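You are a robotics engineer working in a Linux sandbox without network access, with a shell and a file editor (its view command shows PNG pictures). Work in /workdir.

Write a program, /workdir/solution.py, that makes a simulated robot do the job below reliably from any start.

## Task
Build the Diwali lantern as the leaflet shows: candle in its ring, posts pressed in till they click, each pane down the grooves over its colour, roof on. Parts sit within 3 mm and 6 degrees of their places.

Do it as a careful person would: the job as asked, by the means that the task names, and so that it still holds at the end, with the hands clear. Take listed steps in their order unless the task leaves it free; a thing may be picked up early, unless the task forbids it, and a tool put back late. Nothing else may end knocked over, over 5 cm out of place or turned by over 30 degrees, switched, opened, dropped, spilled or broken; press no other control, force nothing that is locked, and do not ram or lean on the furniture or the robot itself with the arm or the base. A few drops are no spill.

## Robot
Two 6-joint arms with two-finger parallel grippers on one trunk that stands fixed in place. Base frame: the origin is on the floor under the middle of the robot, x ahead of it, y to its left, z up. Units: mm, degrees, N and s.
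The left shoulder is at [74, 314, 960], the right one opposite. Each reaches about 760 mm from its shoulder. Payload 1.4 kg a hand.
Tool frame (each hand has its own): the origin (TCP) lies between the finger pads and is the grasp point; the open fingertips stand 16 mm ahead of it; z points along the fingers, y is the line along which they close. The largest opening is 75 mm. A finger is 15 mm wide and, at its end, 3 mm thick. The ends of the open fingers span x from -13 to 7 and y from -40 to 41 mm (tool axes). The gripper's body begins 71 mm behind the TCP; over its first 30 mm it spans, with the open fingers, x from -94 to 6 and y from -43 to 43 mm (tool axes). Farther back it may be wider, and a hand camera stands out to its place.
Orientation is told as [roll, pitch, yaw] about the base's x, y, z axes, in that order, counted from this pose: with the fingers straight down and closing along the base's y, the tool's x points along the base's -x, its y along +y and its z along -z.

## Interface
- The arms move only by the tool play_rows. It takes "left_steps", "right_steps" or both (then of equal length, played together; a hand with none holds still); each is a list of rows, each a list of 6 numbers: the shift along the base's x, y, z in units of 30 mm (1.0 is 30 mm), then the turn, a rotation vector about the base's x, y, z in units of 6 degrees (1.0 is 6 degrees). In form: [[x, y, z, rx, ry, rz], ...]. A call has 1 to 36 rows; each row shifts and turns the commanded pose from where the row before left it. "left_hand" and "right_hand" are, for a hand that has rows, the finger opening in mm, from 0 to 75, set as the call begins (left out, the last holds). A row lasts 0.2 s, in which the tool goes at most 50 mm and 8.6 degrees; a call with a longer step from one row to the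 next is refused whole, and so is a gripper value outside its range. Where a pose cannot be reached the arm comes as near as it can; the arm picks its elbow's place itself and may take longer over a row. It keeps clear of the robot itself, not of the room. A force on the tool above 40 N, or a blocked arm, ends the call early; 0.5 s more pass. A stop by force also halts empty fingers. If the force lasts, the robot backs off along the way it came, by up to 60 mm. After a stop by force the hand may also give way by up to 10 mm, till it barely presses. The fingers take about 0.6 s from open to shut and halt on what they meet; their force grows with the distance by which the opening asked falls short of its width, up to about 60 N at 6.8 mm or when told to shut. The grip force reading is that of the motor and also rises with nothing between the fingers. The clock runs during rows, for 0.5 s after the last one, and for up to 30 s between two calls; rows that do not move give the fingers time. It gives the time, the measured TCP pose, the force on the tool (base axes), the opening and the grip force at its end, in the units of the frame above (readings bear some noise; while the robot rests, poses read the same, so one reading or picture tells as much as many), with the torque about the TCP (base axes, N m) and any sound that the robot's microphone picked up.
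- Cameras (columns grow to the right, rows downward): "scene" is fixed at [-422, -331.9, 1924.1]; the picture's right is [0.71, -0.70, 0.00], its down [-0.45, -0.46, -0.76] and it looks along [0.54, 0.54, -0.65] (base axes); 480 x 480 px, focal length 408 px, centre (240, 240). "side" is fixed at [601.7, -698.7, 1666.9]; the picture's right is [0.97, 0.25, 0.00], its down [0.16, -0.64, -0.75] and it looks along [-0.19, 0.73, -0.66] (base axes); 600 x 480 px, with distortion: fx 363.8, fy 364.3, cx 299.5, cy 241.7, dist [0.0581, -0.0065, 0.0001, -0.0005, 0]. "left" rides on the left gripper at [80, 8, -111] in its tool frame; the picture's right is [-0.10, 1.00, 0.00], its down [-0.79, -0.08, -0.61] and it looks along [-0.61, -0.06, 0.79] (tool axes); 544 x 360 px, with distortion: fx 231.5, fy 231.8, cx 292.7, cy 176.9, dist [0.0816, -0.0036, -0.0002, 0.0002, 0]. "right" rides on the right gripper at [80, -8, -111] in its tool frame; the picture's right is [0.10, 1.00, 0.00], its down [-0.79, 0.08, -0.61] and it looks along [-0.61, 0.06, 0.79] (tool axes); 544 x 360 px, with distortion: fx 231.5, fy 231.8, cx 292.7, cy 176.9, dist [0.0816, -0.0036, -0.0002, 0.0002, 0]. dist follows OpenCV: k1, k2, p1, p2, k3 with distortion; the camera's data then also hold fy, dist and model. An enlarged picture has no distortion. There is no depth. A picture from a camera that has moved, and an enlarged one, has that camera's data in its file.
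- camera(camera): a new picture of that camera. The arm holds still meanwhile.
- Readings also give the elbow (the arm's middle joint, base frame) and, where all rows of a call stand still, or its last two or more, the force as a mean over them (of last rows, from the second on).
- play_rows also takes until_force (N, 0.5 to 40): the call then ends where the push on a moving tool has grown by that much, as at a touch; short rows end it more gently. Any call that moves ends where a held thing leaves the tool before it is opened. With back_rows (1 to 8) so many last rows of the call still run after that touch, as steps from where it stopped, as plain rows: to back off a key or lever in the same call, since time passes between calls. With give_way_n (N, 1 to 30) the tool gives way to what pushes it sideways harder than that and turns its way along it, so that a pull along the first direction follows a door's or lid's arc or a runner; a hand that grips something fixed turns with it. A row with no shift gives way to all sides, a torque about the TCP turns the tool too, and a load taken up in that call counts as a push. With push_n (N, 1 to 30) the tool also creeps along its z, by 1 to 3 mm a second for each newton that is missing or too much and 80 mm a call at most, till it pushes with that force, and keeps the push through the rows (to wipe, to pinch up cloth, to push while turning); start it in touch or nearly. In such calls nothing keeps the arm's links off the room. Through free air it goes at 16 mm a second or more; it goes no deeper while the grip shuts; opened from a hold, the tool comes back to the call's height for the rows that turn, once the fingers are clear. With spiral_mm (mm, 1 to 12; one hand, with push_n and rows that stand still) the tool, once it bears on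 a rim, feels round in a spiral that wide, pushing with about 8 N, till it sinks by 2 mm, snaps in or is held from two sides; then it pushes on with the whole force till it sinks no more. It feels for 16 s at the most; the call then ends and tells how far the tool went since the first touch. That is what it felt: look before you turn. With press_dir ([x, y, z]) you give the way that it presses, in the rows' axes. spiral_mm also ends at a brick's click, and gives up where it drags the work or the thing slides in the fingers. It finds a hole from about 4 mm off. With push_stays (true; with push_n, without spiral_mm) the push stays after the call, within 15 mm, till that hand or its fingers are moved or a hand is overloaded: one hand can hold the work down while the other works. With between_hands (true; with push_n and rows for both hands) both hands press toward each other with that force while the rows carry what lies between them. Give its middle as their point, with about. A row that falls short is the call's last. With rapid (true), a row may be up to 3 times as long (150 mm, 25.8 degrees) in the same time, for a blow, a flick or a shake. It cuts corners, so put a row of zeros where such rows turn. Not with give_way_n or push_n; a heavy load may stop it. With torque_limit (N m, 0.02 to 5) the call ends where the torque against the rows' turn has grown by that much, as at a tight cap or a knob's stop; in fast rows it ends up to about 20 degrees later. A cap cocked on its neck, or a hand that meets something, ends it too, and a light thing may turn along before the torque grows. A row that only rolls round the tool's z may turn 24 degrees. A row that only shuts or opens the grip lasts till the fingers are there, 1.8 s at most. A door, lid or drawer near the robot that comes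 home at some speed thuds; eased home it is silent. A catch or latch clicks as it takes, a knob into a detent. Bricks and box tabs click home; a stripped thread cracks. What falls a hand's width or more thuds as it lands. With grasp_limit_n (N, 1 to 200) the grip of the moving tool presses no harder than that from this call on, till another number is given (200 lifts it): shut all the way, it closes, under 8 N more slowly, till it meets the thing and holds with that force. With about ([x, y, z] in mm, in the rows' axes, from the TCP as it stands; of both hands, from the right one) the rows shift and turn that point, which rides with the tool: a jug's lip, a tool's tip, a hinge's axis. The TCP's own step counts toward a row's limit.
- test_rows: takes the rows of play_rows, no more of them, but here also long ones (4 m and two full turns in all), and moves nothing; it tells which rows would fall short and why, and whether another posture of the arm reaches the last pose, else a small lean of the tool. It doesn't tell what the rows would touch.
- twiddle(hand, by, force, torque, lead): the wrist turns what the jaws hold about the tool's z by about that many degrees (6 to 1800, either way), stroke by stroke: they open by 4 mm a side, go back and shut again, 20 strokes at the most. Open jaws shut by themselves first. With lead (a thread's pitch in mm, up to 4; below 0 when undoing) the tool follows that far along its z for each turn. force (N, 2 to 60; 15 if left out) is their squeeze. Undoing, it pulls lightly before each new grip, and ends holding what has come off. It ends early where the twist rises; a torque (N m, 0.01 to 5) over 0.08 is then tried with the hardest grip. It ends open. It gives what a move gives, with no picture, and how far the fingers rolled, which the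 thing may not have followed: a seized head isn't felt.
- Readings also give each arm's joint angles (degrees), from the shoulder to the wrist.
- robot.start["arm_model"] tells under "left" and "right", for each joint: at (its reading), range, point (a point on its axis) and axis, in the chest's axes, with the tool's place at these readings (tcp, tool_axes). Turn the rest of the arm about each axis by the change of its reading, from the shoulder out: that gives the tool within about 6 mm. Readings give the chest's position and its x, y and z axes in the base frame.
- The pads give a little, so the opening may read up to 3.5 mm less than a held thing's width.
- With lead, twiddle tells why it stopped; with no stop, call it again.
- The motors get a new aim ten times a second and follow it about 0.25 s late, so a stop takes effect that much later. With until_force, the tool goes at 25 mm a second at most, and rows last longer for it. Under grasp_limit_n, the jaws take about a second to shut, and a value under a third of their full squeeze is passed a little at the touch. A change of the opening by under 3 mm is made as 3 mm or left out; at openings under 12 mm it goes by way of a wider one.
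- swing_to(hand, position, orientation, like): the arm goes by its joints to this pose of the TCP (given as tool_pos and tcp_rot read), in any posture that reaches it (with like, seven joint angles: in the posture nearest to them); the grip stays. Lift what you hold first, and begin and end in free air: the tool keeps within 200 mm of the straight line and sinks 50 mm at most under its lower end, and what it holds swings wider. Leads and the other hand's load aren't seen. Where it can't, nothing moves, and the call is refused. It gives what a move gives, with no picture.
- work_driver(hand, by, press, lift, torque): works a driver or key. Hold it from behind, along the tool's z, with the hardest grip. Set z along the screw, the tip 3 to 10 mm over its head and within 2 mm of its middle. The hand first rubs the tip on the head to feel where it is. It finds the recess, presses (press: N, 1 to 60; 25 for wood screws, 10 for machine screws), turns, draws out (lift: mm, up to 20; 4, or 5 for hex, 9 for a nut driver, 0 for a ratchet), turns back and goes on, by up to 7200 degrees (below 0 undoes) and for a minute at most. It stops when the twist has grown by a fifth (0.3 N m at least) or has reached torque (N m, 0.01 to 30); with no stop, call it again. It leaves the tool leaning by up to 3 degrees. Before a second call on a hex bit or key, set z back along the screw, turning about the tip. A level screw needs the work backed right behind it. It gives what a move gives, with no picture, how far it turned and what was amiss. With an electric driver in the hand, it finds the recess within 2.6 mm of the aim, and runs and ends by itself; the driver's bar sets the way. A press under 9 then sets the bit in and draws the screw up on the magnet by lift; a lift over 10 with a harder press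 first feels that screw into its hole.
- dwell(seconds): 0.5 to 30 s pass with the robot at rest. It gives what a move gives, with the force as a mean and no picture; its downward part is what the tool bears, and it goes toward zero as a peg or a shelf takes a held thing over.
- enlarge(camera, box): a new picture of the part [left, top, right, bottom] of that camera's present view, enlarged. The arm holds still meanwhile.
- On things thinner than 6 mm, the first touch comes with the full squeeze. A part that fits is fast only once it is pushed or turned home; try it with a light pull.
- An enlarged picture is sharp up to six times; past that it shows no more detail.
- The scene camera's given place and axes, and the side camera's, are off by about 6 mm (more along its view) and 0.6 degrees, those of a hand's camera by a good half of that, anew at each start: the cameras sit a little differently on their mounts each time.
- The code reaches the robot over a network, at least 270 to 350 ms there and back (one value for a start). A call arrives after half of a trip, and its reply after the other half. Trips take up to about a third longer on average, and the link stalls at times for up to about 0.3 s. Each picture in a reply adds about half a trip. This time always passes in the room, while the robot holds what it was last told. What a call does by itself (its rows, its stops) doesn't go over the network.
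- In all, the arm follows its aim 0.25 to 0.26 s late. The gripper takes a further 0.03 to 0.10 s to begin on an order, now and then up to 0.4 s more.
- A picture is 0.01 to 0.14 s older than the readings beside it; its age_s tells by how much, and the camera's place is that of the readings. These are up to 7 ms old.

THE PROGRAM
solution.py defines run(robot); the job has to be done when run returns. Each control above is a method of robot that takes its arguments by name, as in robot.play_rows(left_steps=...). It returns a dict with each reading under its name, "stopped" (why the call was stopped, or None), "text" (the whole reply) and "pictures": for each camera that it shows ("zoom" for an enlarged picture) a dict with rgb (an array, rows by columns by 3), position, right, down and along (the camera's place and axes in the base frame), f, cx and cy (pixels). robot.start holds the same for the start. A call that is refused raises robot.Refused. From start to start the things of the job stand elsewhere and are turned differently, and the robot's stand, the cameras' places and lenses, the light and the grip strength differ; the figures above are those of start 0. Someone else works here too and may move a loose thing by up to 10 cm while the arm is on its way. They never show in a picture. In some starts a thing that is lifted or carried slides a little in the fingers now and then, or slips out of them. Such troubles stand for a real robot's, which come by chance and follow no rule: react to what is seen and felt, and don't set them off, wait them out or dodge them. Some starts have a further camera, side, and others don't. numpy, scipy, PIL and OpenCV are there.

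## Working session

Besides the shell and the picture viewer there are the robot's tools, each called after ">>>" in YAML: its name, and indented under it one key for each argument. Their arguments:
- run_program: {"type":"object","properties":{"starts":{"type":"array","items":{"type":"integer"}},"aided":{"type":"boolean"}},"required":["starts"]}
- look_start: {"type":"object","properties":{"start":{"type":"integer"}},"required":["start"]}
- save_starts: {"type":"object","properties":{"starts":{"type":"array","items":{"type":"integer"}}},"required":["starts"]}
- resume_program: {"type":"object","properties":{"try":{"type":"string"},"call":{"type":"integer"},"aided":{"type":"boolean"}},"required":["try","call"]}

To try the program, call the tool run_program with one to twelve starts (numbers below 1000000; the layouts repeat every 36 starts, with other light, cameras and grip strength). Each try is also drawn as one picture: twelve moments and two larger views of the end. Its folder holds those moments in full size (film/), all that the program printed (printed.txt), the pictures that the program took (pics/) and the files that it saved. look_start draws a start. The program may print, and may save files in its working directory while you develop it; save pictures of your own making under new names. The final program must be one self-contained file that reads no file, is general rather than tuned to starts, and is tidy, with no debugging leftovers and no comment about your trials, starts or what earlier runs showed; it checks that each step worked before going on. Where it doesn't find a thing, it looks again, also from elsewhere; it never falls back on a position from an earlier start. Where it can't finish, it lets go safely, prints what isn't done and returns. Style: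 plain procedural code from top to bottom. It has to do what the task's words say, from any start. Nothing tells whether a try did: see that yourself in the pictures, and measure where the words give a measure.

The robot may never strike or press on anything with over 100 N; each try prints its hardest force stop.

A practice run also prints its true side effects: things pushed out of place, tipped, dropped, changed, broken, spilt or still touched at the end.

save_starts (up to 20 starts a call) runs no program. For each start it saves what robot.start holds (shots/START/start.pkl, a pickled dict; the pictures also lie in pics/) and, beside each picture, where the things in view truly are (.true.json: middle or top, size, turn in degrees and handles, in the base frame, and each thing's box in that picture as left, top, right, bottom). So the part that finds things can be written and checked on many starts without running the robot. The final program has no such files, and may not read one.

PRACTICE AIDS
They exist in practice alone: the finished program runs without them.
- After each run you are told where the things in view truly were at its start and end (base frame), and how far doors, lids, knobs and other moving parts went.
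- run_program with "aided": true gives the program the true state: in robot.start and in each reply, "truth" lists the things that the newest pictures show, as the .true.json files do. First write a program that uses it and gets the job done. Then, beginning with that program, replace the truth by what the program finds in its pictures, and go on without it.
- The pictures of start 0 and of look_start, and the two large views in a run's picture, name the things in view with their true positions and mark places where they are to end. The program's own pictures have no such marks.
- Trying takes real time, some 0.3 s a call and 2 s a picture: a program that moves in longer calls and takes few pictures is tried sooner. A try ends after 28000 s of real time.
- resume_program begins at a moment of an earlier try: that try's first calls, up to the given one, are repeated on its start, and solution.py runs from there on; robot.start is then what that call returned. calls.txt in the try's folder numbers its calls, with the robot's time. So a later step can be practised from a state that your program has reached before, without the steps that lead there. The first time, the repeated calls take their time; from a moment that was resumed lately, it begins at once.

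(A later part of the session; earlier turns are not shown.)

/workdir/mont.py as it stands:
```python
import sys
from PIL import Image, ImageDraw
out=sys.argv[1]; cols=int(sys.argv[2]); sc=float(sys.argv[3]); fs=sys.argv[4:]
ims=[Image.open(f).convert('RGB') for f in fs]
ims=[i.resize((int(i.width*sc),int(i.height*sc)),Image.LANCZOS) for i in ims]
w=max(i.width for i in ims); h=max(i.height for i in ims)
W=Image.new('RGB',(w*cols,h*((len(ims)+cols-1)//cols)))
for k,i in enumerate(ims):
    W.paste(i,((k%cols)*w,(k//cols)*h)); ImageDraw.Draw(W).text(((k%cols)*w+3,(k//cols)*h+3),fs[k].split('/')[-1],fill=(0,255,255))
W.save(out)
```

View /workdir/v/a.png

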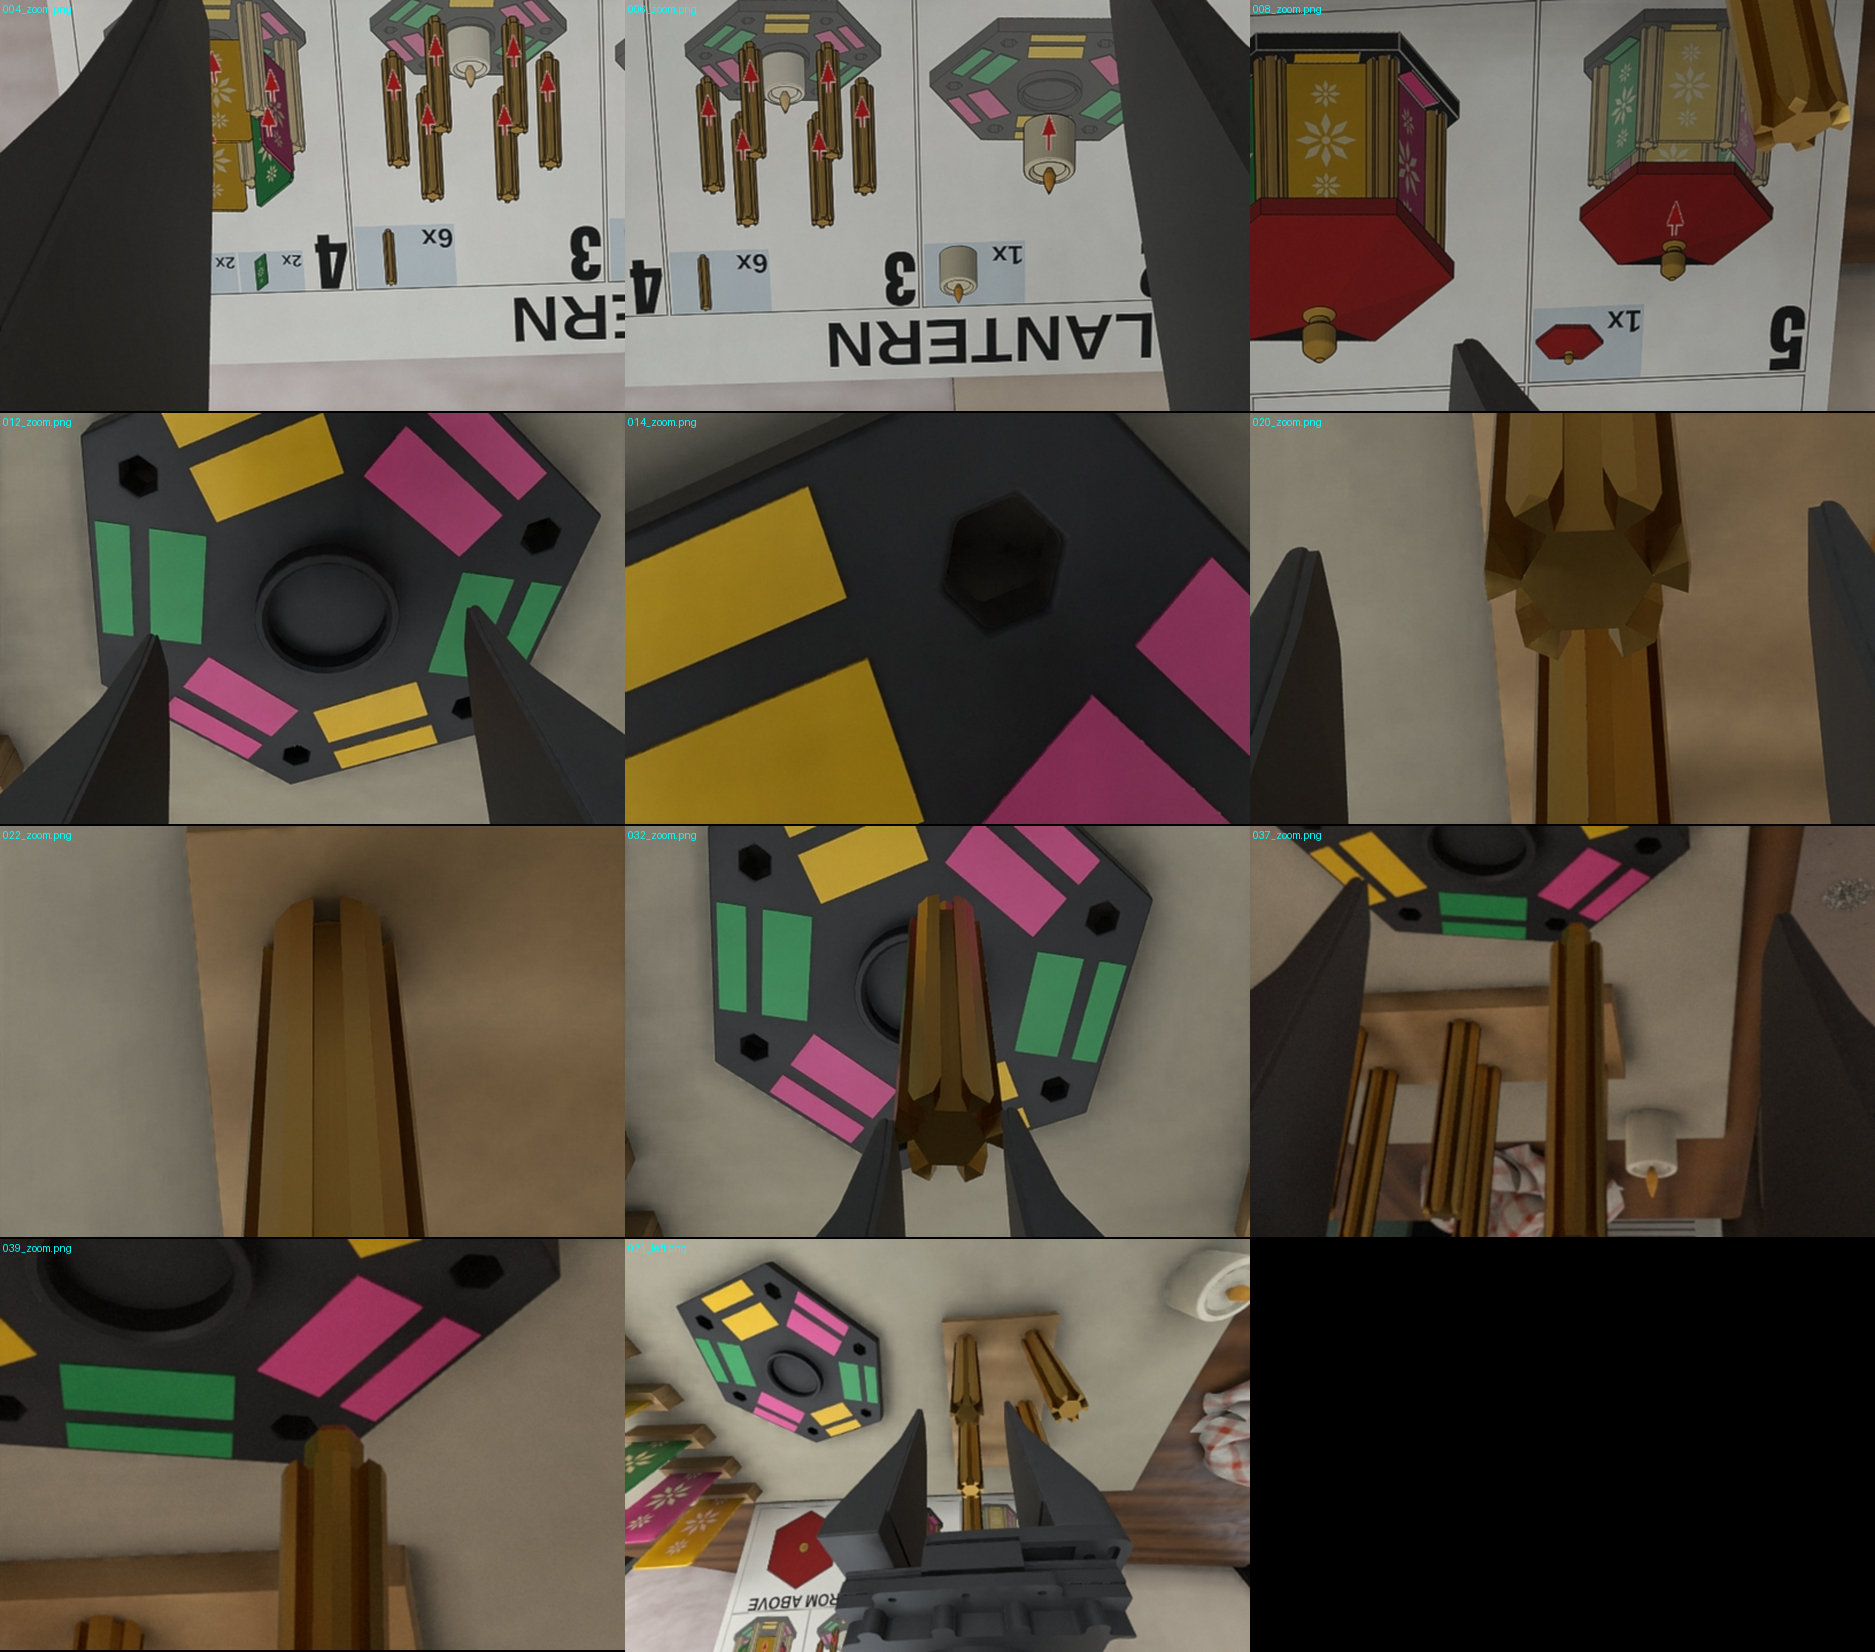

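```bash
cd /workdir; python3 mont.py v/a.png 3 1.15 runs/004_start0/pics/{025,027,031}_left.png runs/004_start0/pics/036_right.png runs/004_start0/film/{07,11}*; ls runs/004_start0/ runs/004_start0/film; python3 -c "
import pickle
P=pickle.load(open('runs/004_start0/pics.pkl','rb'))
for p in P:
    if p['cam']=='zoom': continue
    print(p['cam'],p['S']['left_tool_pos'],p['S']['left_grip_width'],[ (t['centre'],t['yaw'],t['tilt'],t['foot_top_z']) for t in p['truth'] if 'post' in t['name'] and t['centre'][0]<420 and t['centre'][1]<260])
print(P[-1]['truth'][0])
"
```

```text
runs/004_start0/:
calls.txt
film
film.png
pics
pics.pkl
printed.txt
solution.py

runs/004_start0/film:
00_0s.png
01_5s.png
02_5s.png
03_10s.png
04_16s.png
05_16s.png
06_21s.png
07_21s.png
08_29s.png
09_34s.png
10_34s.png
11_39s.png
left [425.8, 100.8, 998.2] 75.0 [([401.0, 249.0, 818.0], -90.0, 0, [756.0, 879.0])]
left [425.8, 100.8, 998.2] 75.0 [([401.0, 249.0, 818.0], -90.0, 0, [756.0, 879.0])]
left [425.8, 100.8, 998.2] 75.0 [([401.0, 249.0, 818.0], -90.0, 0, [756.0, 879.0])]
left [402.4, 83.6, 833.0] 75.0 [([401.0, 249.0, 818.0], -90.0, 0, [756.0, 879.0])]
left [402.4, 83.6, 833.0] 75.0 [([401.0, 249.0, 818.0], -90.0, 0, [756.0, 879.0])]
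left [395.5, 249.3, 901.9] 45.0 [([401.0, 249.0, 818.0], -90.0, 0, [756.0, 879.0])]
left [395.5, 249.3, 901.9] 45.0 [([401.0, 249.0, 818.0], -90.0, 0, [756.0, 879.0])]
left [402.4, 247.9, 866.8] 45.0 [([401.0, 249.0, 818.0], -90.0, 0, [756.0, 879.0])]
left [402.1, 248.5, 865.8] 19.6 [([401.0, 248.0, 818.0], -90.0, 0, [756.0, 879.0])]
left [381.9, 101.6, 947.0] 19.4 [([381.0, 98.0, 871.0], -95.0, 2, [809.0, 932.0])]
right [382.0, 101.4, 946.9] 19.4 [([381.0, 98.0, 871.0], -95.0, 2, [809.0, 932.0])]
right [382.0, 101.4, 946.9] 19.4 [([381.0, 98.0, 871.0], -95.0, 2, [809.0, 932.0])]
{'name': 'lantern base', 'centre': [423.0, 85.0, 764.0], 'size': [152.0, 171.0, 22.0], 'yaw': -102.0, 'tilt': 0, 'foot_top_z': [753.0, 775.0]}
```

View /workdir/v/a.png

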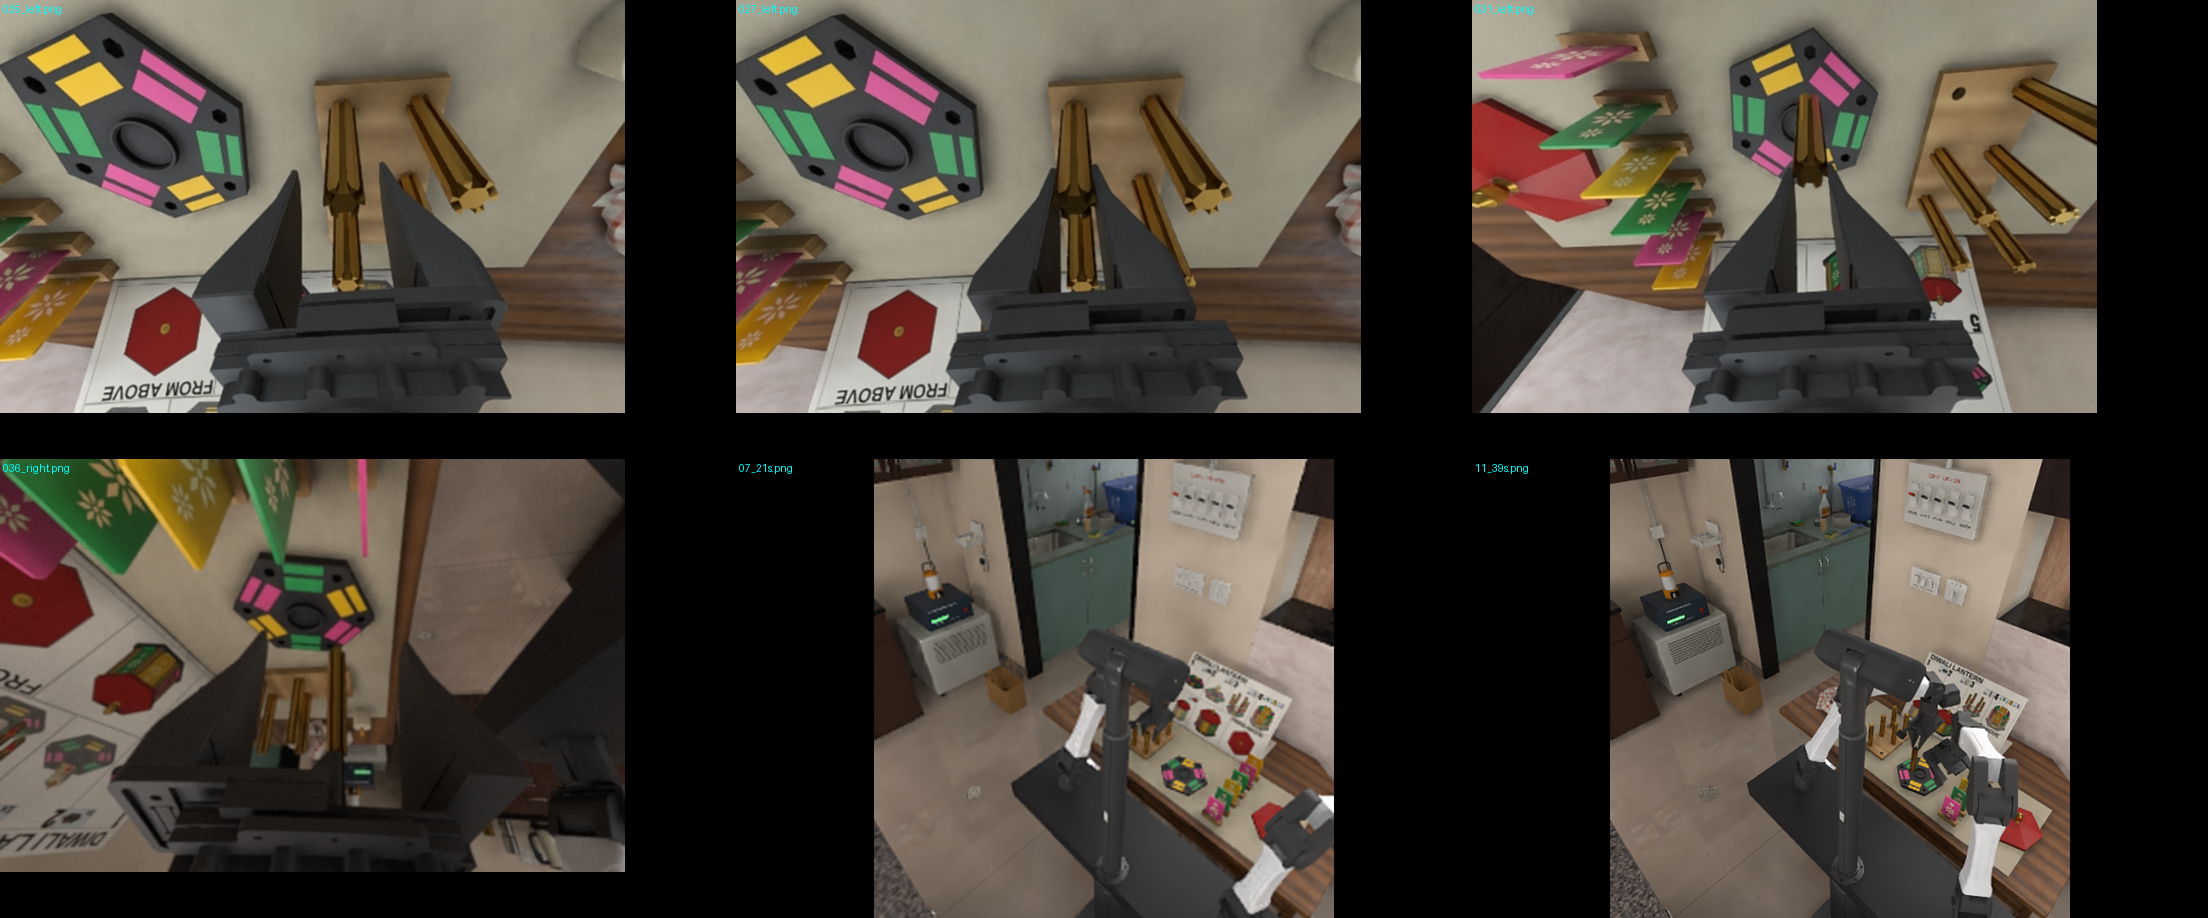

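```bash
cd /workdir; cat > t1.py <<'EOF'
import numpy as np, cv2, json
from scipy.optimize import least_squares
from scipy.spatial.transform import Rotation as Rot
def load(f):
    im=cv2.cvtColor(cv2.imread(f+'.png'),cv2.COLOR_BGR2RGB); j=json.load(open(f+'.json')); j['rgb']=im; return j
for f in ['runs/003_start0/pics/011_zoom','runs/004_start0/pics/012_zoom','runs/004_start0/pics/032_zoom']:
    p=load(f); im=p['rgb'].astype(float)
    mx=im.max(2); mn=im.min(2)
    m=((mx-mn)>40)&(mx>90)
    n,lab,st,cen=cv2.connectedComponentsWithStats(m.astype(np.uint8))
    R=np.array([p['right'],p['down'],p['along']]).T; C=np.array(p['position'])
    print(f)
    for i in range(1,n):
        if st[i,4]<300: continue
        c=cv2.findContours((lab==i).astype(np.uint8),cv2.RETR_EXTERNAL,cv2.CHAIN_APPROX_NONE)[0][0]
        a=cv2.approxPolyDP(c,3,True)[:,0]
        if len(a)!=4: continue
        d=np.c_[(a[:,0]-p['cx'])/p['f'],(a[:,1]-p['cy'])/p['f'],np.ones(4)]@R.T
        P=C+d*((769-C[2])/d[:,2])[:,None]
        print(np.round(P.mean(0)[:2],1),np.round(np.linalg.norm(P-np.roll(P,1,0),axis=1),1), im[lab==i].mean(0).round())
EOF
python3 t1.py
```

```text
runs/003_start0/pics/011_zoom
[352.4  71.2] [ 9.4 39.1  9.5 39.6] [174. 143.  42.]
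[368.8 136.9] [38.4  9.4 39.4  9.5] [157.  67. 106.]
[370.9  76.4] [16.4 39.6 16.7 39.6] [176. 144.  45.]
[382.8 123.4] [38.9 16.5 38.6 16.5] [159.  70. 109.]
[400.7  24.2] [ 9.3 38.4  9.2 37.6] [ 69. 137.  92.]
[405.2  42.7] [16.  37.7 15.9 37.7] [ 66. 136.  90.]
[428.8 136.5] [15.6 37.7 16.  38.1] [ 64. 129.  86.]
[433.6 155.3] [37.3  9.1 37.6  8.1] [ 61. 128.  83.]
[450.8  56.1] [38.5 16.4 38.5 15.6] [182.  89. 131.]
[462.6 102.8] [16.5 38.8 16.6 39.4] [191. 158.  65.]
[464.3  43. ] [ 8.9 38.4  9.3 38. ] [179.  87. 128.]
[481.3 108. ] [ 9.6 39.5  9.  36.7] [186. 154.  62.]
runs/004_start0/pics/012_zoom
[372.2  75.6] [16.5 39.4 16.1 39.4] [159. 127.  32.]
[373.3 138.9] [15.5 36.1  9.9 24.8] [141.  58.  94.]
[384.1 122.5] [39.  16.4 38.9 16.4] [138.  54.  90.]
[401.9  23.7] [ 9.3 38.2  9.4 37.1] [ 70. 134.  92.]
[427.6 155.4] [27.3  9.4 19.5 11.1] [ 52. 117.  74.]
[451.5  55.4] [15.4 37.6 15.8 38. ] [172.  81. 121.]
[463.5 101.6] [16.7 38.3 14.8 38.7] [183. 151.  58.]
[480.8 107.2] [37.7  8.9 38.7  9.5] [179. 147.  54.]
runs/004_start0/pics/032_zoom
[372.3 141.3] [16.  28.5  9.3 16.5] [161.  72. 112.]
[401.4  90.4] [38.4  4.2 31.7  5.2] [111.  78.  26.]
[397.4  22.5] [ 9.4 37.8  9.3 38.1] [ 64. 131.  87.]
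[402.1  41.2] [16.3 37.8 16.3 37.4] [ 64. 133.  88.]
[426.1 134.9] [16.  37.9 15.5 38.4] [ 64. 128.  85.]
[430.8 153.5] [38.1  8.8 38.   9.1] [ 61. 125.  82.]
[448.   54.4] [39.  16.2 39.  16.4] [171.  83. 123.]
[461.4  41.1] [ 9.2 38.5  9.1 38.4] [169.  82. 121.]
```

```bash
cd /workdir; cat > dev.py <<'EOF'
import numpy as np, cv2, json, pickle
from scipy.optimize import least_squares
from scipy.spatial.transform import Rotation as Rot
from scipy.ndimage import map_coordinates
def load(f):
    f=f.replace('.png','')
    im=cv2.cvtColor(cv2.imread(f+'.png'),cv2.COLOR_BGR2RGB); j=json.load(open(f+'.json')); j['rgb']=im; return j
def RC(p):
    R=np.array([p['right'],p['down'],p['along']],float).T; u,_,v=np.linalg.svd(R); return u@v, np.array(p['position'],float)
def proj(p,R,C,P):
    c=(np.asarray(P,float)-C)@R; x=c[...,0]/c[...,2]; y=c[...,1]/c[...,2]
    if 'dist' in p:
        k1,k2,p1,p2,k3=p['dist']; r=x*x+y*y; s=1+r*(k1+r*(k2+r*k3))
        x,y=x*s+2*p1*x*y+p2*(r+2*x*x), y*s+p1*(r+2*y*y)+2*p2*x*y
    return np.stack([p['cx']+p['f']*x,p['cy']+p.get('fy',p['f'])*y],-1)
def rz(a):
    a=np.radians(a); return np.array([[np.cos(a),-np.sin(a),0],[np.sin(a),np.cos(a),0],[0,0,1]])
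def sample(img,uv): return map_coordinates(img,[uv[...,1],uv[...,0]],order=1,mode='constant',cval=np.nan)
def save(f,im): cv2.imwrite(f,cv2.cvtColor(np.clip(im,0,255).astype(np.uint8),cv2.COLOR_RGB2BGR))
EOF
cat > t2.py <<'EOF'
from dev import *
def edges(g):
    r1,r2,r3,r4,w,w2=g; P=[];N=[]
    for k in range(6):
        M=rz(60*k)
        for a,b,ww in((r1,r2,w),(r3,r4,w2)):
            for t in np.linspace(-.85,.85,12):
                P+= [M@[a,t*ww,0],M@[b,t*ww,0]]; N+=[M@[-1,0,0],M@[1,0,0]]
            for t in np.linspace(.2,.8,4):
                P+= [M@[a+(b-a)*t,ww,0],M@[a+(b-a)*t,-ww,0]]; N+=[M@[0,1,0],M@[0,-1,0]]
    return np.array(P),np.array(N)
g=np.array([40,56,62.5,71.5,19.5,19.5])
fs=['runs/003_start0/pics/011_zoom','runs/004_start0/pics/012_zoom','runs/004_start0/pics/032_zoom']
cs=[[417,89.5],[417.5,89],[414,88]]
V=[]
for f,c in zip(fs,cs):
    p=load(f); R,C=RC(p); M=rz(15.5); V.append([p,M.T@R,M.T@(C-[c[0],c[1],769])])
for it,rng in enumerate([3,3,2,2,1.5,1,1,1]):
    P,N=edges(g); obs=[]
    for p,R,C in V:
        im=p['rgb'].astype(float); I=im.max(2)
        s=np.linspace(-rng,rng,41); uv=proj(p,R,C,P[:,None]+s[None,:,None]*N[:,None])
        v=sample(I,uv); hi=v[:,:3].mean(1); lo=v[:,-3:].mean(1)
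        ok=np.isfinite(v).all(1)&(hi-lo>40)&(lo<90)
        t=-rng+2*rng*np.clip((v-lo[:,None])/(hi-lo)[:,None],0,1).mean(1)
        q=proj(p,R,C,P+t[:,None]*N); T=np.cross(N,[0,0,1]); d=proj(p,R,C,P+T)-proj(p,R,C,P); n=np.c_[-d[:,1],d[:,0]]; n/=np.linalg.norm(n,axis=1)[:,None]
        obs.append((ok,q,n))
    def res(x):
        gg=x[:6]; P,N=edges(gg); o=[[ (gg[2]+gg[3]-134)*10]]
        for i,(p,R,C) in enumerate(V):
            y=x[6+6*i:12+6*i]; ok,q,n=obs[i]
            o.append(((proj(p,Rot.from_rotvec(y[:3]).as_matrix()@R,C+y[3:],P)-q)*n).sum(1)[ok])
        return np.concatenate(o)
    r=least_squares(res,np.r_[g,np.zeros(18)],loss='soft_l1',f_scale=.3); g=r.x[:6]
    for i in range(3):
        y=r.x[6+6*i:12+6*i]; V[i][1]=Rot.from_rotvec(y[:3]).as_matrix()@V[i][1]; V[i][2]=V[i][2]+y[3:]
    print(g.round(2),np.median(abs(r.fun)),[o[0].sum() for o in obs])
out=[]
for p,R,C in V:
    Rr,Cr=RC(p); M=rz(18); print(Rot.from_matrix(M@R@Rr.T).as_rotvec(degrees=True).round(2), (M@C+[423,85,769]-Cr).round(1))
    X,Y=np.meshgrid(np.arange(-90,90,.2),np.arange(-90,90,.2)); uv=proj(p,R,C,np.dstack([X,Y,0*X])).astype(np.float32)
    o=cv2.remap(p['rgb'],uv[...,0],uv[...,1],cv2.INTER_CUBIC); o=(255*(o/255.)**.5).astype(np.uint8)
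    for k in range(0,900,50): o[k,::5]=(0,255,255); o[::5,k]=(0,255,255)
    out.append(o)
save('v/a.png',np.hstack(out[:2]))
pickle.dump([(R,C) for p,R,C in V],open('v/poses.pkl','wb'))
EOF
python3 t2.py
```

```text
[39.57 56.36 62.01 71.99 19.64 19.63] 0.0843794196195766 [np.int64(360), np.int64(287), np.int64(255)]
[39.58 56.4  62.02 71.98 19.65 19.64] 0.0848700217939099 [np.int64(336), np.int64(283), np.int64(236)]
[39.55 56.38 61.99 72.01 19.65 19.64] 0.0785573052055775 [np.int64(360), np.int64(298), np.int64(262)]
[39.55 56.38 61.99 72.01 19.65 19.64] 0.0800335908285297 [np.int64(360), np.int64(298), np.int64(261)]
[39.54 56.38 61.98 72.02 19.65 19.65] 0.06755291058473688 [np.int64(382), np.int64(309), np.int64(276)]
[39.55 56.39 61.99 72.01 19.66 19.65] 0.05574283631064818 [np.int64(384), np.int64(332), np.int64(280)]
[39.55 56.39 61.99 72.01 19.66 19.65] 0.05569332387770215 [np.int64(384), np.int64(332), np.int64(280)]
[39.55 56.39 61.99 72.01 19.66 19.65] 0.05553548157307657 [np.int64(384), np.int64(332), np.int64(280)]
[-0.19 -1.9   2.17] [-1.3 -7.9 -5.7]
[-0.19 -1.84  2.19] [-0.4 -7.1 -3.8]
[-0.25 -1.77  2.42] [ 0.1 -7.  -6.1]
```

View /workdir/v/a.png

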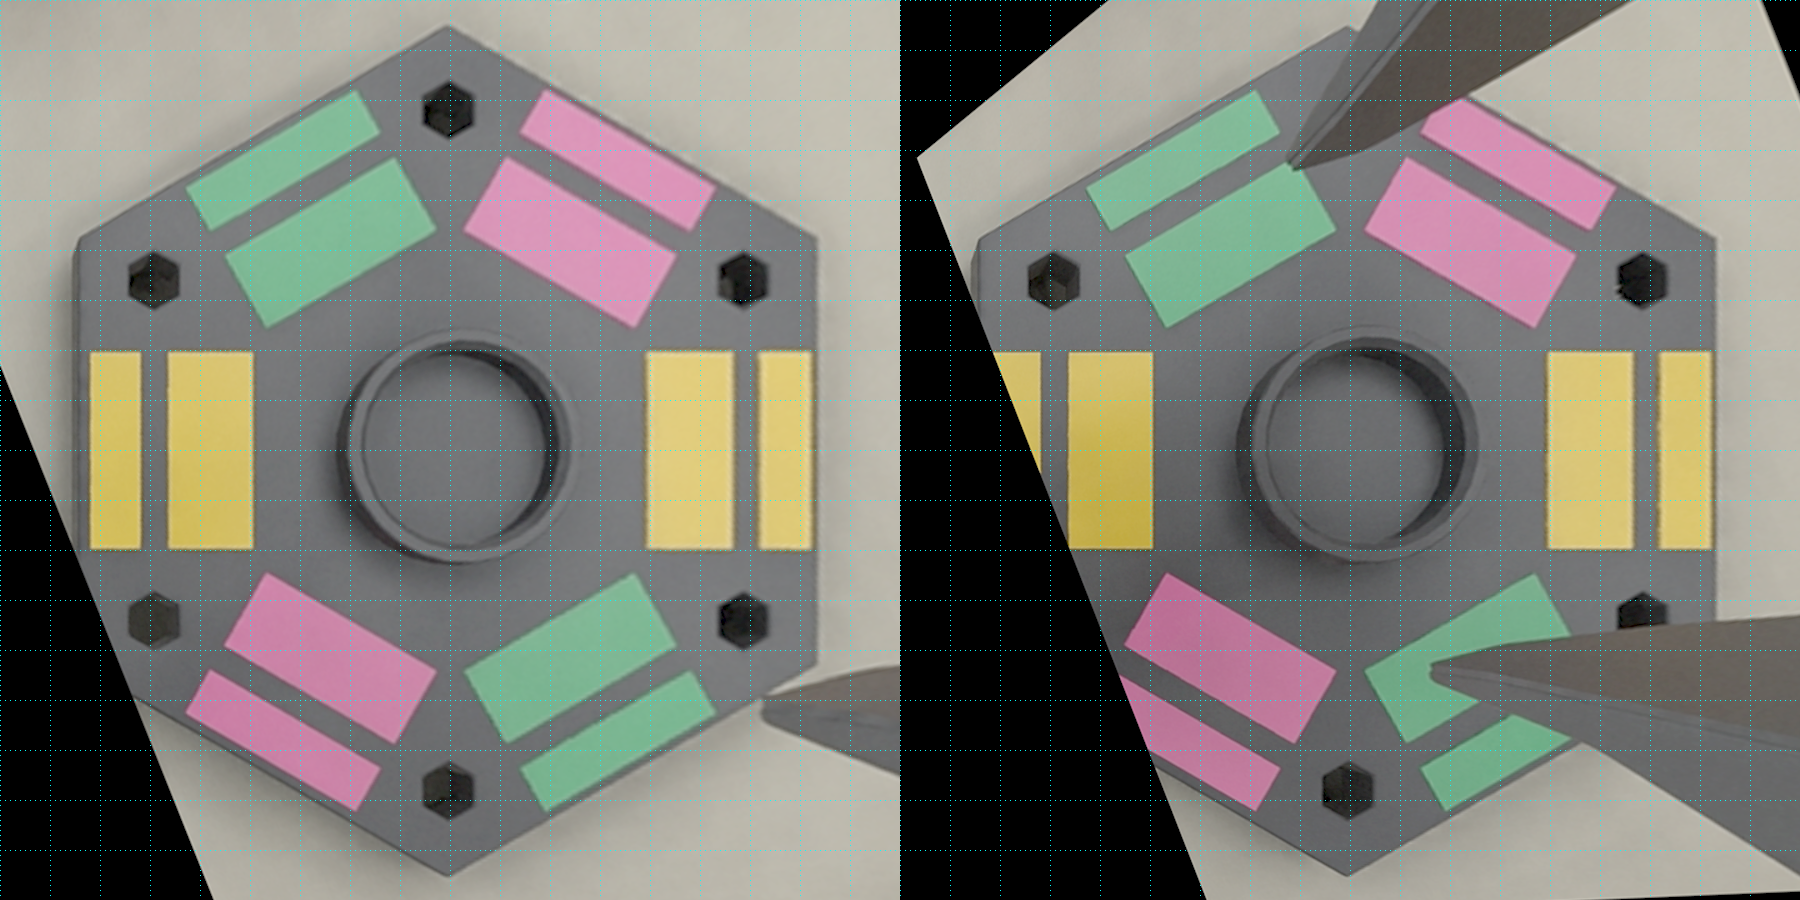

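```bash
cd /workdir; cat > t3.py <<'EOF'
from dev import *
R0=np.diag([-1.,1,-1])
def rot(rpy): return Rot.from_euler('xyz',rpy,degrees=True).as_matrix()@R0
for s in [0,3,21]:
  d=pickle.load(open(f'shots/{s}/start.pkl','rb'))
  for h in ['left','right']:
    m=d['arm_model'][h]; q=np.array(m['at']); P=np.array(m['point']); A=np.array(m['axis'])
    # undo joints to the zero pose
    T=np.eye(4); T[:3,:3]=np.array(m['tool_axes']).T; T[:3,3]=m['tcp']
    P=P.copy();A=A.copy()
    z=[0,0,0,90,0,90,0]
    for j in range(7):
        if j==2: continue
        R=Rot.from_rotvec(A[j]/np.linalg.norm(A[j])*np.radians(z[j]-q[j])).as_matrix()
        for k in range(j+1,7): P[k]=P[j]+R@(P[k]-P[j]); A[k]=R@A[k]
        T[:3,3]=P[j]+R@(T[:3,3]-P[j]); T[:3,:3]=R@T[:3,:3]
    print(s,h,P.round(1).tolist(),A.round(3).tolist(),T[:3].round(3).tolist())
EOF
python3 t3.py | sed 's/-0.0,/0,/g; s/\.0,/,/g; s/\.0]/]/g'
```

```text
0 left [[60, 300, -40.9], [80, 300, 0], [80, 300, 0], [80, 299.9, 264], [325, 299.9, 323.9], [399, 300, 363.4], [434.3, 300, 323.9]] [[0, 0, -1], [0, 1, 0], [0, 0, 0], [0, 1, -0], [0, 1, -0], [0, 0, 1], [-1, 0, 0]] [[0, 0, 1, 565.295], [0, 1, 0, 299.956], [-1, 0, 0, 279.846]]
0 right [[60, -300, -40.9], [80, -300, 0], [80, -300, 0], [80, -300, 264], [325, -299.9, 324], [399.1, -300, 363.5], [434.3, -300.1, 324]] [[0, 0, 1], [0, 1, 0], [0, 0, 0], [0, 1, -0], [0, 1, 0], [0, 0, -1], [1, 0, -0]] [[0, 0, 1, 565.324], [0, 1, 0, -299.994], [-1, 0, 0, 280.049]]
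3 left [[60, 300, -40.9], [80, 300, 0], [80, 300, 0], [80, 299.9, 264], [325, 300, 324], [399, 300, 363.6], [434.3, 300, 324.1]] [[0, 0, -1], [0, 1, 0], [0, 0, 0], [0, 1, -0], [0, 1, 0], [0, 0, 1], [-1, 0, 0]] [[0, 0, 1, 565.292], [0, 1, 0, 300.017], [-1, 0, 0, 280.07]]
3 right [[60, -300, -40.9], [80, -300, 0], [80, -300, 0], [80, -299.9, 264], [325, -300, 324], [399, -300, 363.6], [434.3, -300, 324]] [[0, 0, 1], [0, 1, 0], [0, 0, 0], [0, 1, -0], [0, 1, 0], [0, 0, -1], [1, 0, 0]] [[0, 0, 1, 565.242], [0, 1, 0, -300.007], [-1, 0, 0, 280.017]]
21 left [[60, 300, -40.9], [80, 299.9, 0], [80, 299.9, 0], [80, 299.9, 264], [325, 300, 324], [399, 300.1, 363.5], [434.3, 300, 324.1]] [[0, 0, -1], [0, 1, 0], [0, 0, 0], [0, 1, 0], [0, 1, 0], [0, 0, 1], [-1, 0, -0]] [[0, 0, 1, 565.352], [0, 1, 0, 299.992], [-1, 0, 0, 280.034]]
21 right [[60, -300, -40.9], [80, -300, -0], [80, -300, -0], [80, -300, 264], [325, -300, 324], [399, -300, 363.5], [434.3, -300, 324.1]] [[0, 0, 1], [0, 1, 0], [0, 0, 0], [0, 1, -0], [0, 1, 0], [0, 0, -1], [1, 0, 0]] [[0, 0, 1, 565.329], [0, 1, 0, -300.076], [-1, 0, 0, 280.046]]
```

```bash
cd /workdir; cat > kin.py <<'EOF'
import numpy as np
from scipy.spatial.transform import Rotation as Rot
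R0=np.diag([-1.,1,-1])
def rot(rpy): return Rot.from_euler('xyz',rpy,degrees=True).as_matrix()@R0
def rx(a): a=np.radians(a); c,s=np.cos(a),np.sin(a); return np.array([[1,0,0],[0,c,-s],[0,s,c]])
def ry(a): a=np.radians(a); c,s=np.cos(a),np.sin(a); return np.array([[c,0,s],[0,1,0],[-s,0,c]])
def rz(a): a=np.radians(a); c,s=np.cos(a),np.sin(a); return np.array([[c,-s,0],[s,c,0],[0,0,1]])
SIDE={'left':1,'right':-1}
def fk(h,q):
    R=rz(q[0]); p=np.array([60.,300*SIDE[h],960])+R@[20,0,0]
    R=R@ry(q[1]); p=p+R@[0,0,264]
    R=R@ry(q[2]); p=p+R@[245,0,60]
    R=R@ry(q[3]); p=p+R@[74,0,0]
    R=R@rz(q[4])@rx(q[5]); p=p+R@[166.3,0,-44]
    return p,R@ry(90)
def ik(h,p,R):
    W=p-R@[44,0,166.3]-[60,300*SIDE[h],960]
    a=np.degrees(np.arctan2(W[1],W[0])); M=rz(-a)@R@ry(-90)
    phi=np.degrees(np.arctan2(-M[2,0],M[0,0])); y=np.degrees(np.arcsin(np.clip(M[1,0],-1,1)))
    N=rz(-y)@ry(-phi)@M; r=np.degrees(np.arctan2(N[2,1],N[1,1]))
    x=np.hypot(W[0],W[1])-20-74*np.cos(np.radians(phi)); z=W[2]+74*np.sin(np.radians(phi))
    L=np.hypot(245,60); d=np.hypot(x,z); c=(264**2+d*d-L*L)/(2*264*d)
    if abs(c)>1: return None
    s=np.degrees(np.arctan2(x,z)-np.arccos(c)); ex=x-264*np.sin(np.radians(s)); ez=z-264*np.cos(np.radians(s))
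    f=np.degrees(np.arctan2(-ez,ex)+np.arctan2(60,245))
    return np.array([a,s,f-s,phi-f,y,r])
def joints(h,j):
    s=SIDE[h]; return np.array([-s*j[0],j[1],j[3]-90,j[4],s*(j[5]-90),-s*j[6]])
def qf(h,r): return ik(h,np.array(r[h+'_tool_pos'],float),rot(r[h+'_tcp_rot']))
EOF
python3 -c "
from kin import *
import pickle
for s in [0,3]:
  d=pickle.load(open(f'shots/{s}/start.pkl','rb'))
  for h in ['left','right']:
    print(qf(h,d).round(2),joints(h,d['arm_model'][h]['at']).round(2))
"
cat kin.py > solution.py; cat >> solution.py <<'EOF'
import pickle,time
LOG=[]; CMD={}
def play(robot,h,poses,tag,**kw):
    p,R=CMD[h]; rows=[]
    for p1,R1 in poses:
        rows.append(list((p1-p)/30)+list(Rot.from_matrix(R1@R.T).as_rotvec(degrees=True)/6)); p,R=p1,R1
    CMD[h]=(p,R)
    r=robot.play_rows(**{h+'_steps':rows},**kw)
    LOG.append(dict(tag=tag,h=h,cmd=CMD[h],r={k:v for k,v in r.items() if k not in('pictures','truth')}))
    return r
def line(h,p,R,step=25):
    p0,Ra=CMD[h]; p=np.array(p,float); w=Rot.from_matrix(R@Ra.T).as_rotvec(degrees=True)
    n=int(max(1,np.ceil(np.linalg.norm(p-p0)/step),np.ceil(np.linalg.norm(w)/7)))
    return [(p0+(p-p0)*k/n,Rot.from_rotvec(w*k/n,degrees=True).as_matrix()@Ra) for k in range(1,n+1)]
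def run(robot):
    for h in SIDE: CMD[h]=(np.array(robot.start[h+'_tool_pos'],float),rot(robot.start[h+'_tcp_rot']))
    h='left'; b=[t for t in robot.start['truth'] if 'base' in t['name']][0]['centre']
    R=rz(-25)@ry(-20)@R0
    play(robot,h,line(h,[b[0]+10,b[1],950],R),'go')
    P=np.array([b[0]+10,b[1],890.])
    play(robot,h,line(h,P,R),'go')
    for i in range(3): 
        play(robot,h,line(h,P,R),'still')
    play(robot,h,line(h,P,R)*15,'still')
    def pic():
        LOG[-1]['pic']=robot.camera(camera=h)['pictures'][h]
    pic()
    q0=ik(h,P,R)
    for j in range(6):
        for k,d in enumerate([.3,.6,.9,1.2,1.5,2,3,2.7,2.4,2.1,1.8,1.5,1.2,.9,.6,.3,0,-1,-2,-3,0]):
            q=q0.copy(); q[j]+=d
            play(robot,h,line(h,*fk(h,q)),'j%d'%j)
            if k in(6,16,19,20): pic()
    pickle.dump(LOG,open('log.pkl','wb'))
EOF
```

```text
[43.7   4.07 12.09 73.63  0.5  43.41] [43.67  4.04 12.19 73.54  0.53 43.39]
[-23.38   6.59   9.77  73.98  -0.47 -23.18] [-23.36   6.58   9.79  73.97  -0.49 -23.16]
[-4.61 -0.99  5.56 85.17  0.52 -4.71] [-4.61 -0.98  5.54 85.22  0.49 -4.75]
[-18.81   6.59   9.68  73.6   -0.7  -18.72] [-18.79   6.55   9.68  73.59  -0.7  -18.65]
```

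>>> run_program:
  starts: [0,4]
  aided: true

```text
start 0: the program ran to its end; ended at 157 s after 157 calls; force stops 0; side effects: none; picture: runs/005_start0/film.png
truly, at the start (base frame, mm): lantern base middle [423.0, 85.0, 764.0], turned -102.0 degrees; battery candle middle [369.0, 431.0, 784.0], turned 135.0 degrees; pink lantern pane middle [346.0, -86.0, 807.0], turned -90.0 degrees; yellow lantern pane middle [446.0, -86.0, 807.0], turned -90.0 degrees; green lantern pane middle [496.0, -86.0, 807.0], turned -90.0 degrees; pink lantern pane middle [546.0, -86.0, 807.0], turned -90.0 degrees; yellow lantern pane middle [596.0, -86.0, 807.0], turned -90.0 degrees; green lantern pane middle [396.0, -86.0, 807.0], turned -90.0 degrees; lantern roof middle [478.0, -256.0, 790.0], turned -103.0 degrees; lantern post middle [401.0, 249.0, 818.0], turned -90.0 degrees; lantern post middle [471.0, 249.0, 818.0], turned -90.0 degrees; lantern post middle [541.0, 249.0, 818.0], turned -90.0 degrees; lantern post middle [401.0, 309.0, 818.0], turned -90.0 degrees; lantern post middle [471.0, 309.0, 818.0], turned -90.0 degrees; lantern post middle [541.0, 309.0, 818.0], turned -90.0 degrees; teacloth middle [495.0, 583.0, 768.0], its own corners [[462.0, 568.0, 745.0], [531.0, 512.0, 746.0], [575.0, 652.0, 746.0], [405.0, 635.0, 746.0]], 29% lying open
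truly, at the end (base frame, mm): lantern base middle [423.0, 85.0, 764.0], turned -102.0 degrees; battery candle middle [369.0, 431.0, 784.0], turned 135.0 degrees; pink lantern pane middle [346.0, -86.0, 807.0], turned -90.0 degrees; yellow lantern pane middle [446.0, -86.0, 807.0], turned -90.0 degrees; green lantern pane middle [496.0, -86.0, 807.0], turned -90.0 degrees; pink lantern pane middle [546.0, -86.0, 807.0], turned -90.0 degrees; yellow lantern pane middle [596.0, -86.0, 807.0], turned -90.0 degrees; green lantern pane middle [396.0, -86.0, 807.0], turned -90.0 degrees; lantern roof middle [478.0, -256.0, 790.0], turned -103.0 degrees; lantern post middle [401.0, 249.0, 818.0], turned -90.0 degrees; lantern post middle [471.0, 249.0, 818.0], turned -90.0 degrees; lantern post middle [541.0, 249.0, 818.0], turned -90.0 degrees; lantern post middle [401.0, 309.0, 818.0], turned -90.0 degrees; lantern post middle [471.0, 309.0, 818.0], turned -90.0 degrees; lantern post middle [541.0, 309.0, 818.0], turned -90.0 degrees; cream parts board middle [471.0, 79.0, 759.0], turned -90.0 degrees

start 4: the program ran to its end; ended at 169 s after 157 calls; force stops 0; side effects: none; picture: runs/005_start4/film.png
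truly, at the start (base frame, mm): lantern base middle [491.0, 10.0, 764.0], turned 180.0 degrees; battery candle middle [387.0, 391.0, 784.0], turned -118.0 degrees; pink lantern pane middle [346.0, -136.0, 807.0], turned -90.0 degrees; yellow lantern pane middle [446.0, -136.0, 807.0], turned -90.0 degrees; green lantern pane middle [496.0, -136.0, 807.0], turned -90.0 degrees; pink lantern pane middle [546.0, -136.0, 807.0], turned -90.0 degrees; yellow lantern pane middle [596.0, -136.0, 807.0], turned -90.0 degrees; green lantern pane middle [396.0, -136.0, 807.0], turned -90.0 degrees; lantern roof middle [455.0, -289.0, 790.0], turned -79.0 degrees; lantern post middle [401.0, 199.0, 818.0], turned -90.0 degrees; lantern post middle [471.0, 199.0, 818.0], turned -90.0 degrees; lantern post middle [541.0, 199.0, 818.0], turned -90.0 degrees; lantern post middle [401.0, 259.0, 818.0], turned -90.0 degrees; lantern post middle [471.0, 259.0, 818.0], turned -90.0 degrees; lantern post middle [541.0, 259.0, 818.0], turned -90.0 degrees; teacloth middle [495.0, 533.0, 768.0], its own corners [[462.0, 518.0, 745.0], [531.0, 462.0, 746.0], [575.0, 602.0, 746.0], [405.0, 585.0, 746.0]], 29% lying open
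truly, at the end (base frame, mm): lantern base middle [491.0, 10.0, 764.0], turned 180.0 degrees; battery candle middle [387.0, 391.0, 784.0], turned -118.0 degrees; pink lantern pane middle [346.0, -136.0, 807.0], turned -90.0 degrees; yellow lantern pane middle [446.0, -136.0, 807.0], turned -90.0 degrees; green lantern pane middle [496.0, -136.0, 807.0], turned -90.0 degrees; pink lantern pane middle [546.0, -136.0, 807.0], turned -90.0 degrees; yellow lantern pane middle [596.0, -136.0, 807.0], turned -90.0 degrees; green lantern pane middle [396.0, -136.0, 807.0], turned -90.0 degrees; lantern roof middle [455.0, -289.0, 790.0], turned -79.0 degrees; lantern post middle [401.0, 199.0, 818.0], turned -90.0 degrees; lantern post middle [471.0, 199.0, 818.0], turned -90.0 degrees; lantern post middle [541.0, 199.0, 818.0], turned -90.0 degrees; lantern post middle [401.0, 259.0, 818.0], turned -90.0 degrees; lantern post middle [471.0, 259.0, 818.0], turned -90.0 degrees; lantern post middle [541.0, 259.0, 818.0], turned -90.0 degrees; cream parts board middle [471.0, 29.0, 759.0], turned -90.0 degrees
```

```bash
cd /workdir; python3 -c "import matplotlib; print(matplotlib.__version__)"; cat > t4.py <<'EOF'
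from kin import *
import pickle
np.set_printoptions(suppress=True,linewidth=200,precision=2)
for s in [0,4]:
    L=pickle.load(open(f'runs/005_start{s}/log.pkl','rb'))
    q0=ik('left',*L[2]['cmd']); print(q0)
    for l in L[:6]: print(l['tag'],qf('left',l['r'])-ik('left',*l['cmd']),np.array(l['r']['left_tool_pos'])-l['cmd'][0],l['r']['time_s'])
    for j in range(6):
        X=[l for l in L if l['tag']=='j%d'%j]
        if j==0: print('cmd',np.array([ik('left',*l['cmd'])[j]-q0[j] for l in X]))
        print(j,np.array([qf('left',l['r'])[j]-q0[j] for l in X]))
EOF
python3 t4.py
```

```text
[-30.14  28.31  -0.44  42.2    1.76  -4.84]
go [-0.12 -0.52  0.76 -0.03  0.02  0.16] [-3.   0.9 -0.1] 4.5
go [-0.19 -0.21 -1.02  0.73  0.04  0.02] [ 1.5 -2.4  6.1] 6.2
still [-0.18 -0.13 -1.14  0.87  0.03  0.03] [ 1.5 -2.3  6. ] 7.2
still [-0.17 -0.29 -0.78  0.67  0.02  0.04] [ 0.8 -1.8  5.5] 8.2
still [-0.16 -0.23 -0.86  0.79  0.01  0.05] [ 0.7 -1.7  5.4] 9.2
still [-0.16 -0.23 -0.79  0.72  0.01  0.04] [ 0.6 -1.7  5.1] 13.0
cmd [ 0.3  0.6  0.9  1.2  1.5  2.   3.   2.7  2.4  2.1  1.8  1.5  1.2  0.9  0.6  0.3 -0.  -1.  -2.  -3.  -0. ]
0 [ 0.03  0.28  0.61  0.83  1.23  1.63  2.64  2.52  2.45  2.27  1.89  1.55  1.24  0.94  0.68  0.41  0.06 -1.   -1.89 -2.96 -0.42]
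1 [-0.01  0.22  0.4   0.77  1.07  1.54  2.59  2.6   2.57  2.56  2.63  2.41  2.38  1.81  1.73  1.57  1.07 -0.02 -0.88 -1.9  -0.54]
2 [ 0.19  0.24  0.58  0.92  1.37  1.69  2.69  2.69  2.59  2.24  2.02  1.81  1.27  1.13  0.88  0.78 -0.03 -1.   -1.78 -2.68 -0.21]
3 [ 0.02 -0.06  0.24  1.26  1.34  1.62  2.89  3.    2.57  2.28  2.08  2.03  1.4   1.44  1.28  0.93  0.15 -0.59 -1.55 -2.92 -0.29]
4 [ 0.25  0.68  0.56  0.84  1.04  1.98  2.74  2.66  2.74  2.34  2.36  1.94  1.84  1.14  1.05  0.74  0.65 -0.4  -1.39 -2.3  -0.29]
5 [-0.03  0.24  0.24  0.65  0.89  1.49  2.33  2.59  2.53  2.29  2.12  2.02  1.35  1.3   0.71  0.71  0.63 -0.68 -1.53 -2.69 -0.25]
[-33.58  54.85 -45.4   60.76   2.92  -8.07]Traceback (most recent call last):
  File "<string>", line 1, in <module>
    import matplotlib; print(matplotlib.__version__)
    ^^^^^^^^^^^^^^^^^
ModuleNotFoundError: No module named 'matplotlib'
Traceback (most recent call last):
  File "/workdir/t4.py", line 7, in <module>
    for l in L[:6]: print(l['tag'],qf('left',l['r'])-ik('left',*l['cmd']),np.array(l['r']['left_tool_pos'])-l['cmd'][0],l['r']['time_s'])
                                   ~~~~~~~~~~~~~~~~~^~~~~~~~~~~~~~~~~~~~~
TypeError: unsupported operand type(s) for -: 'float' and 'NoneType'
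```

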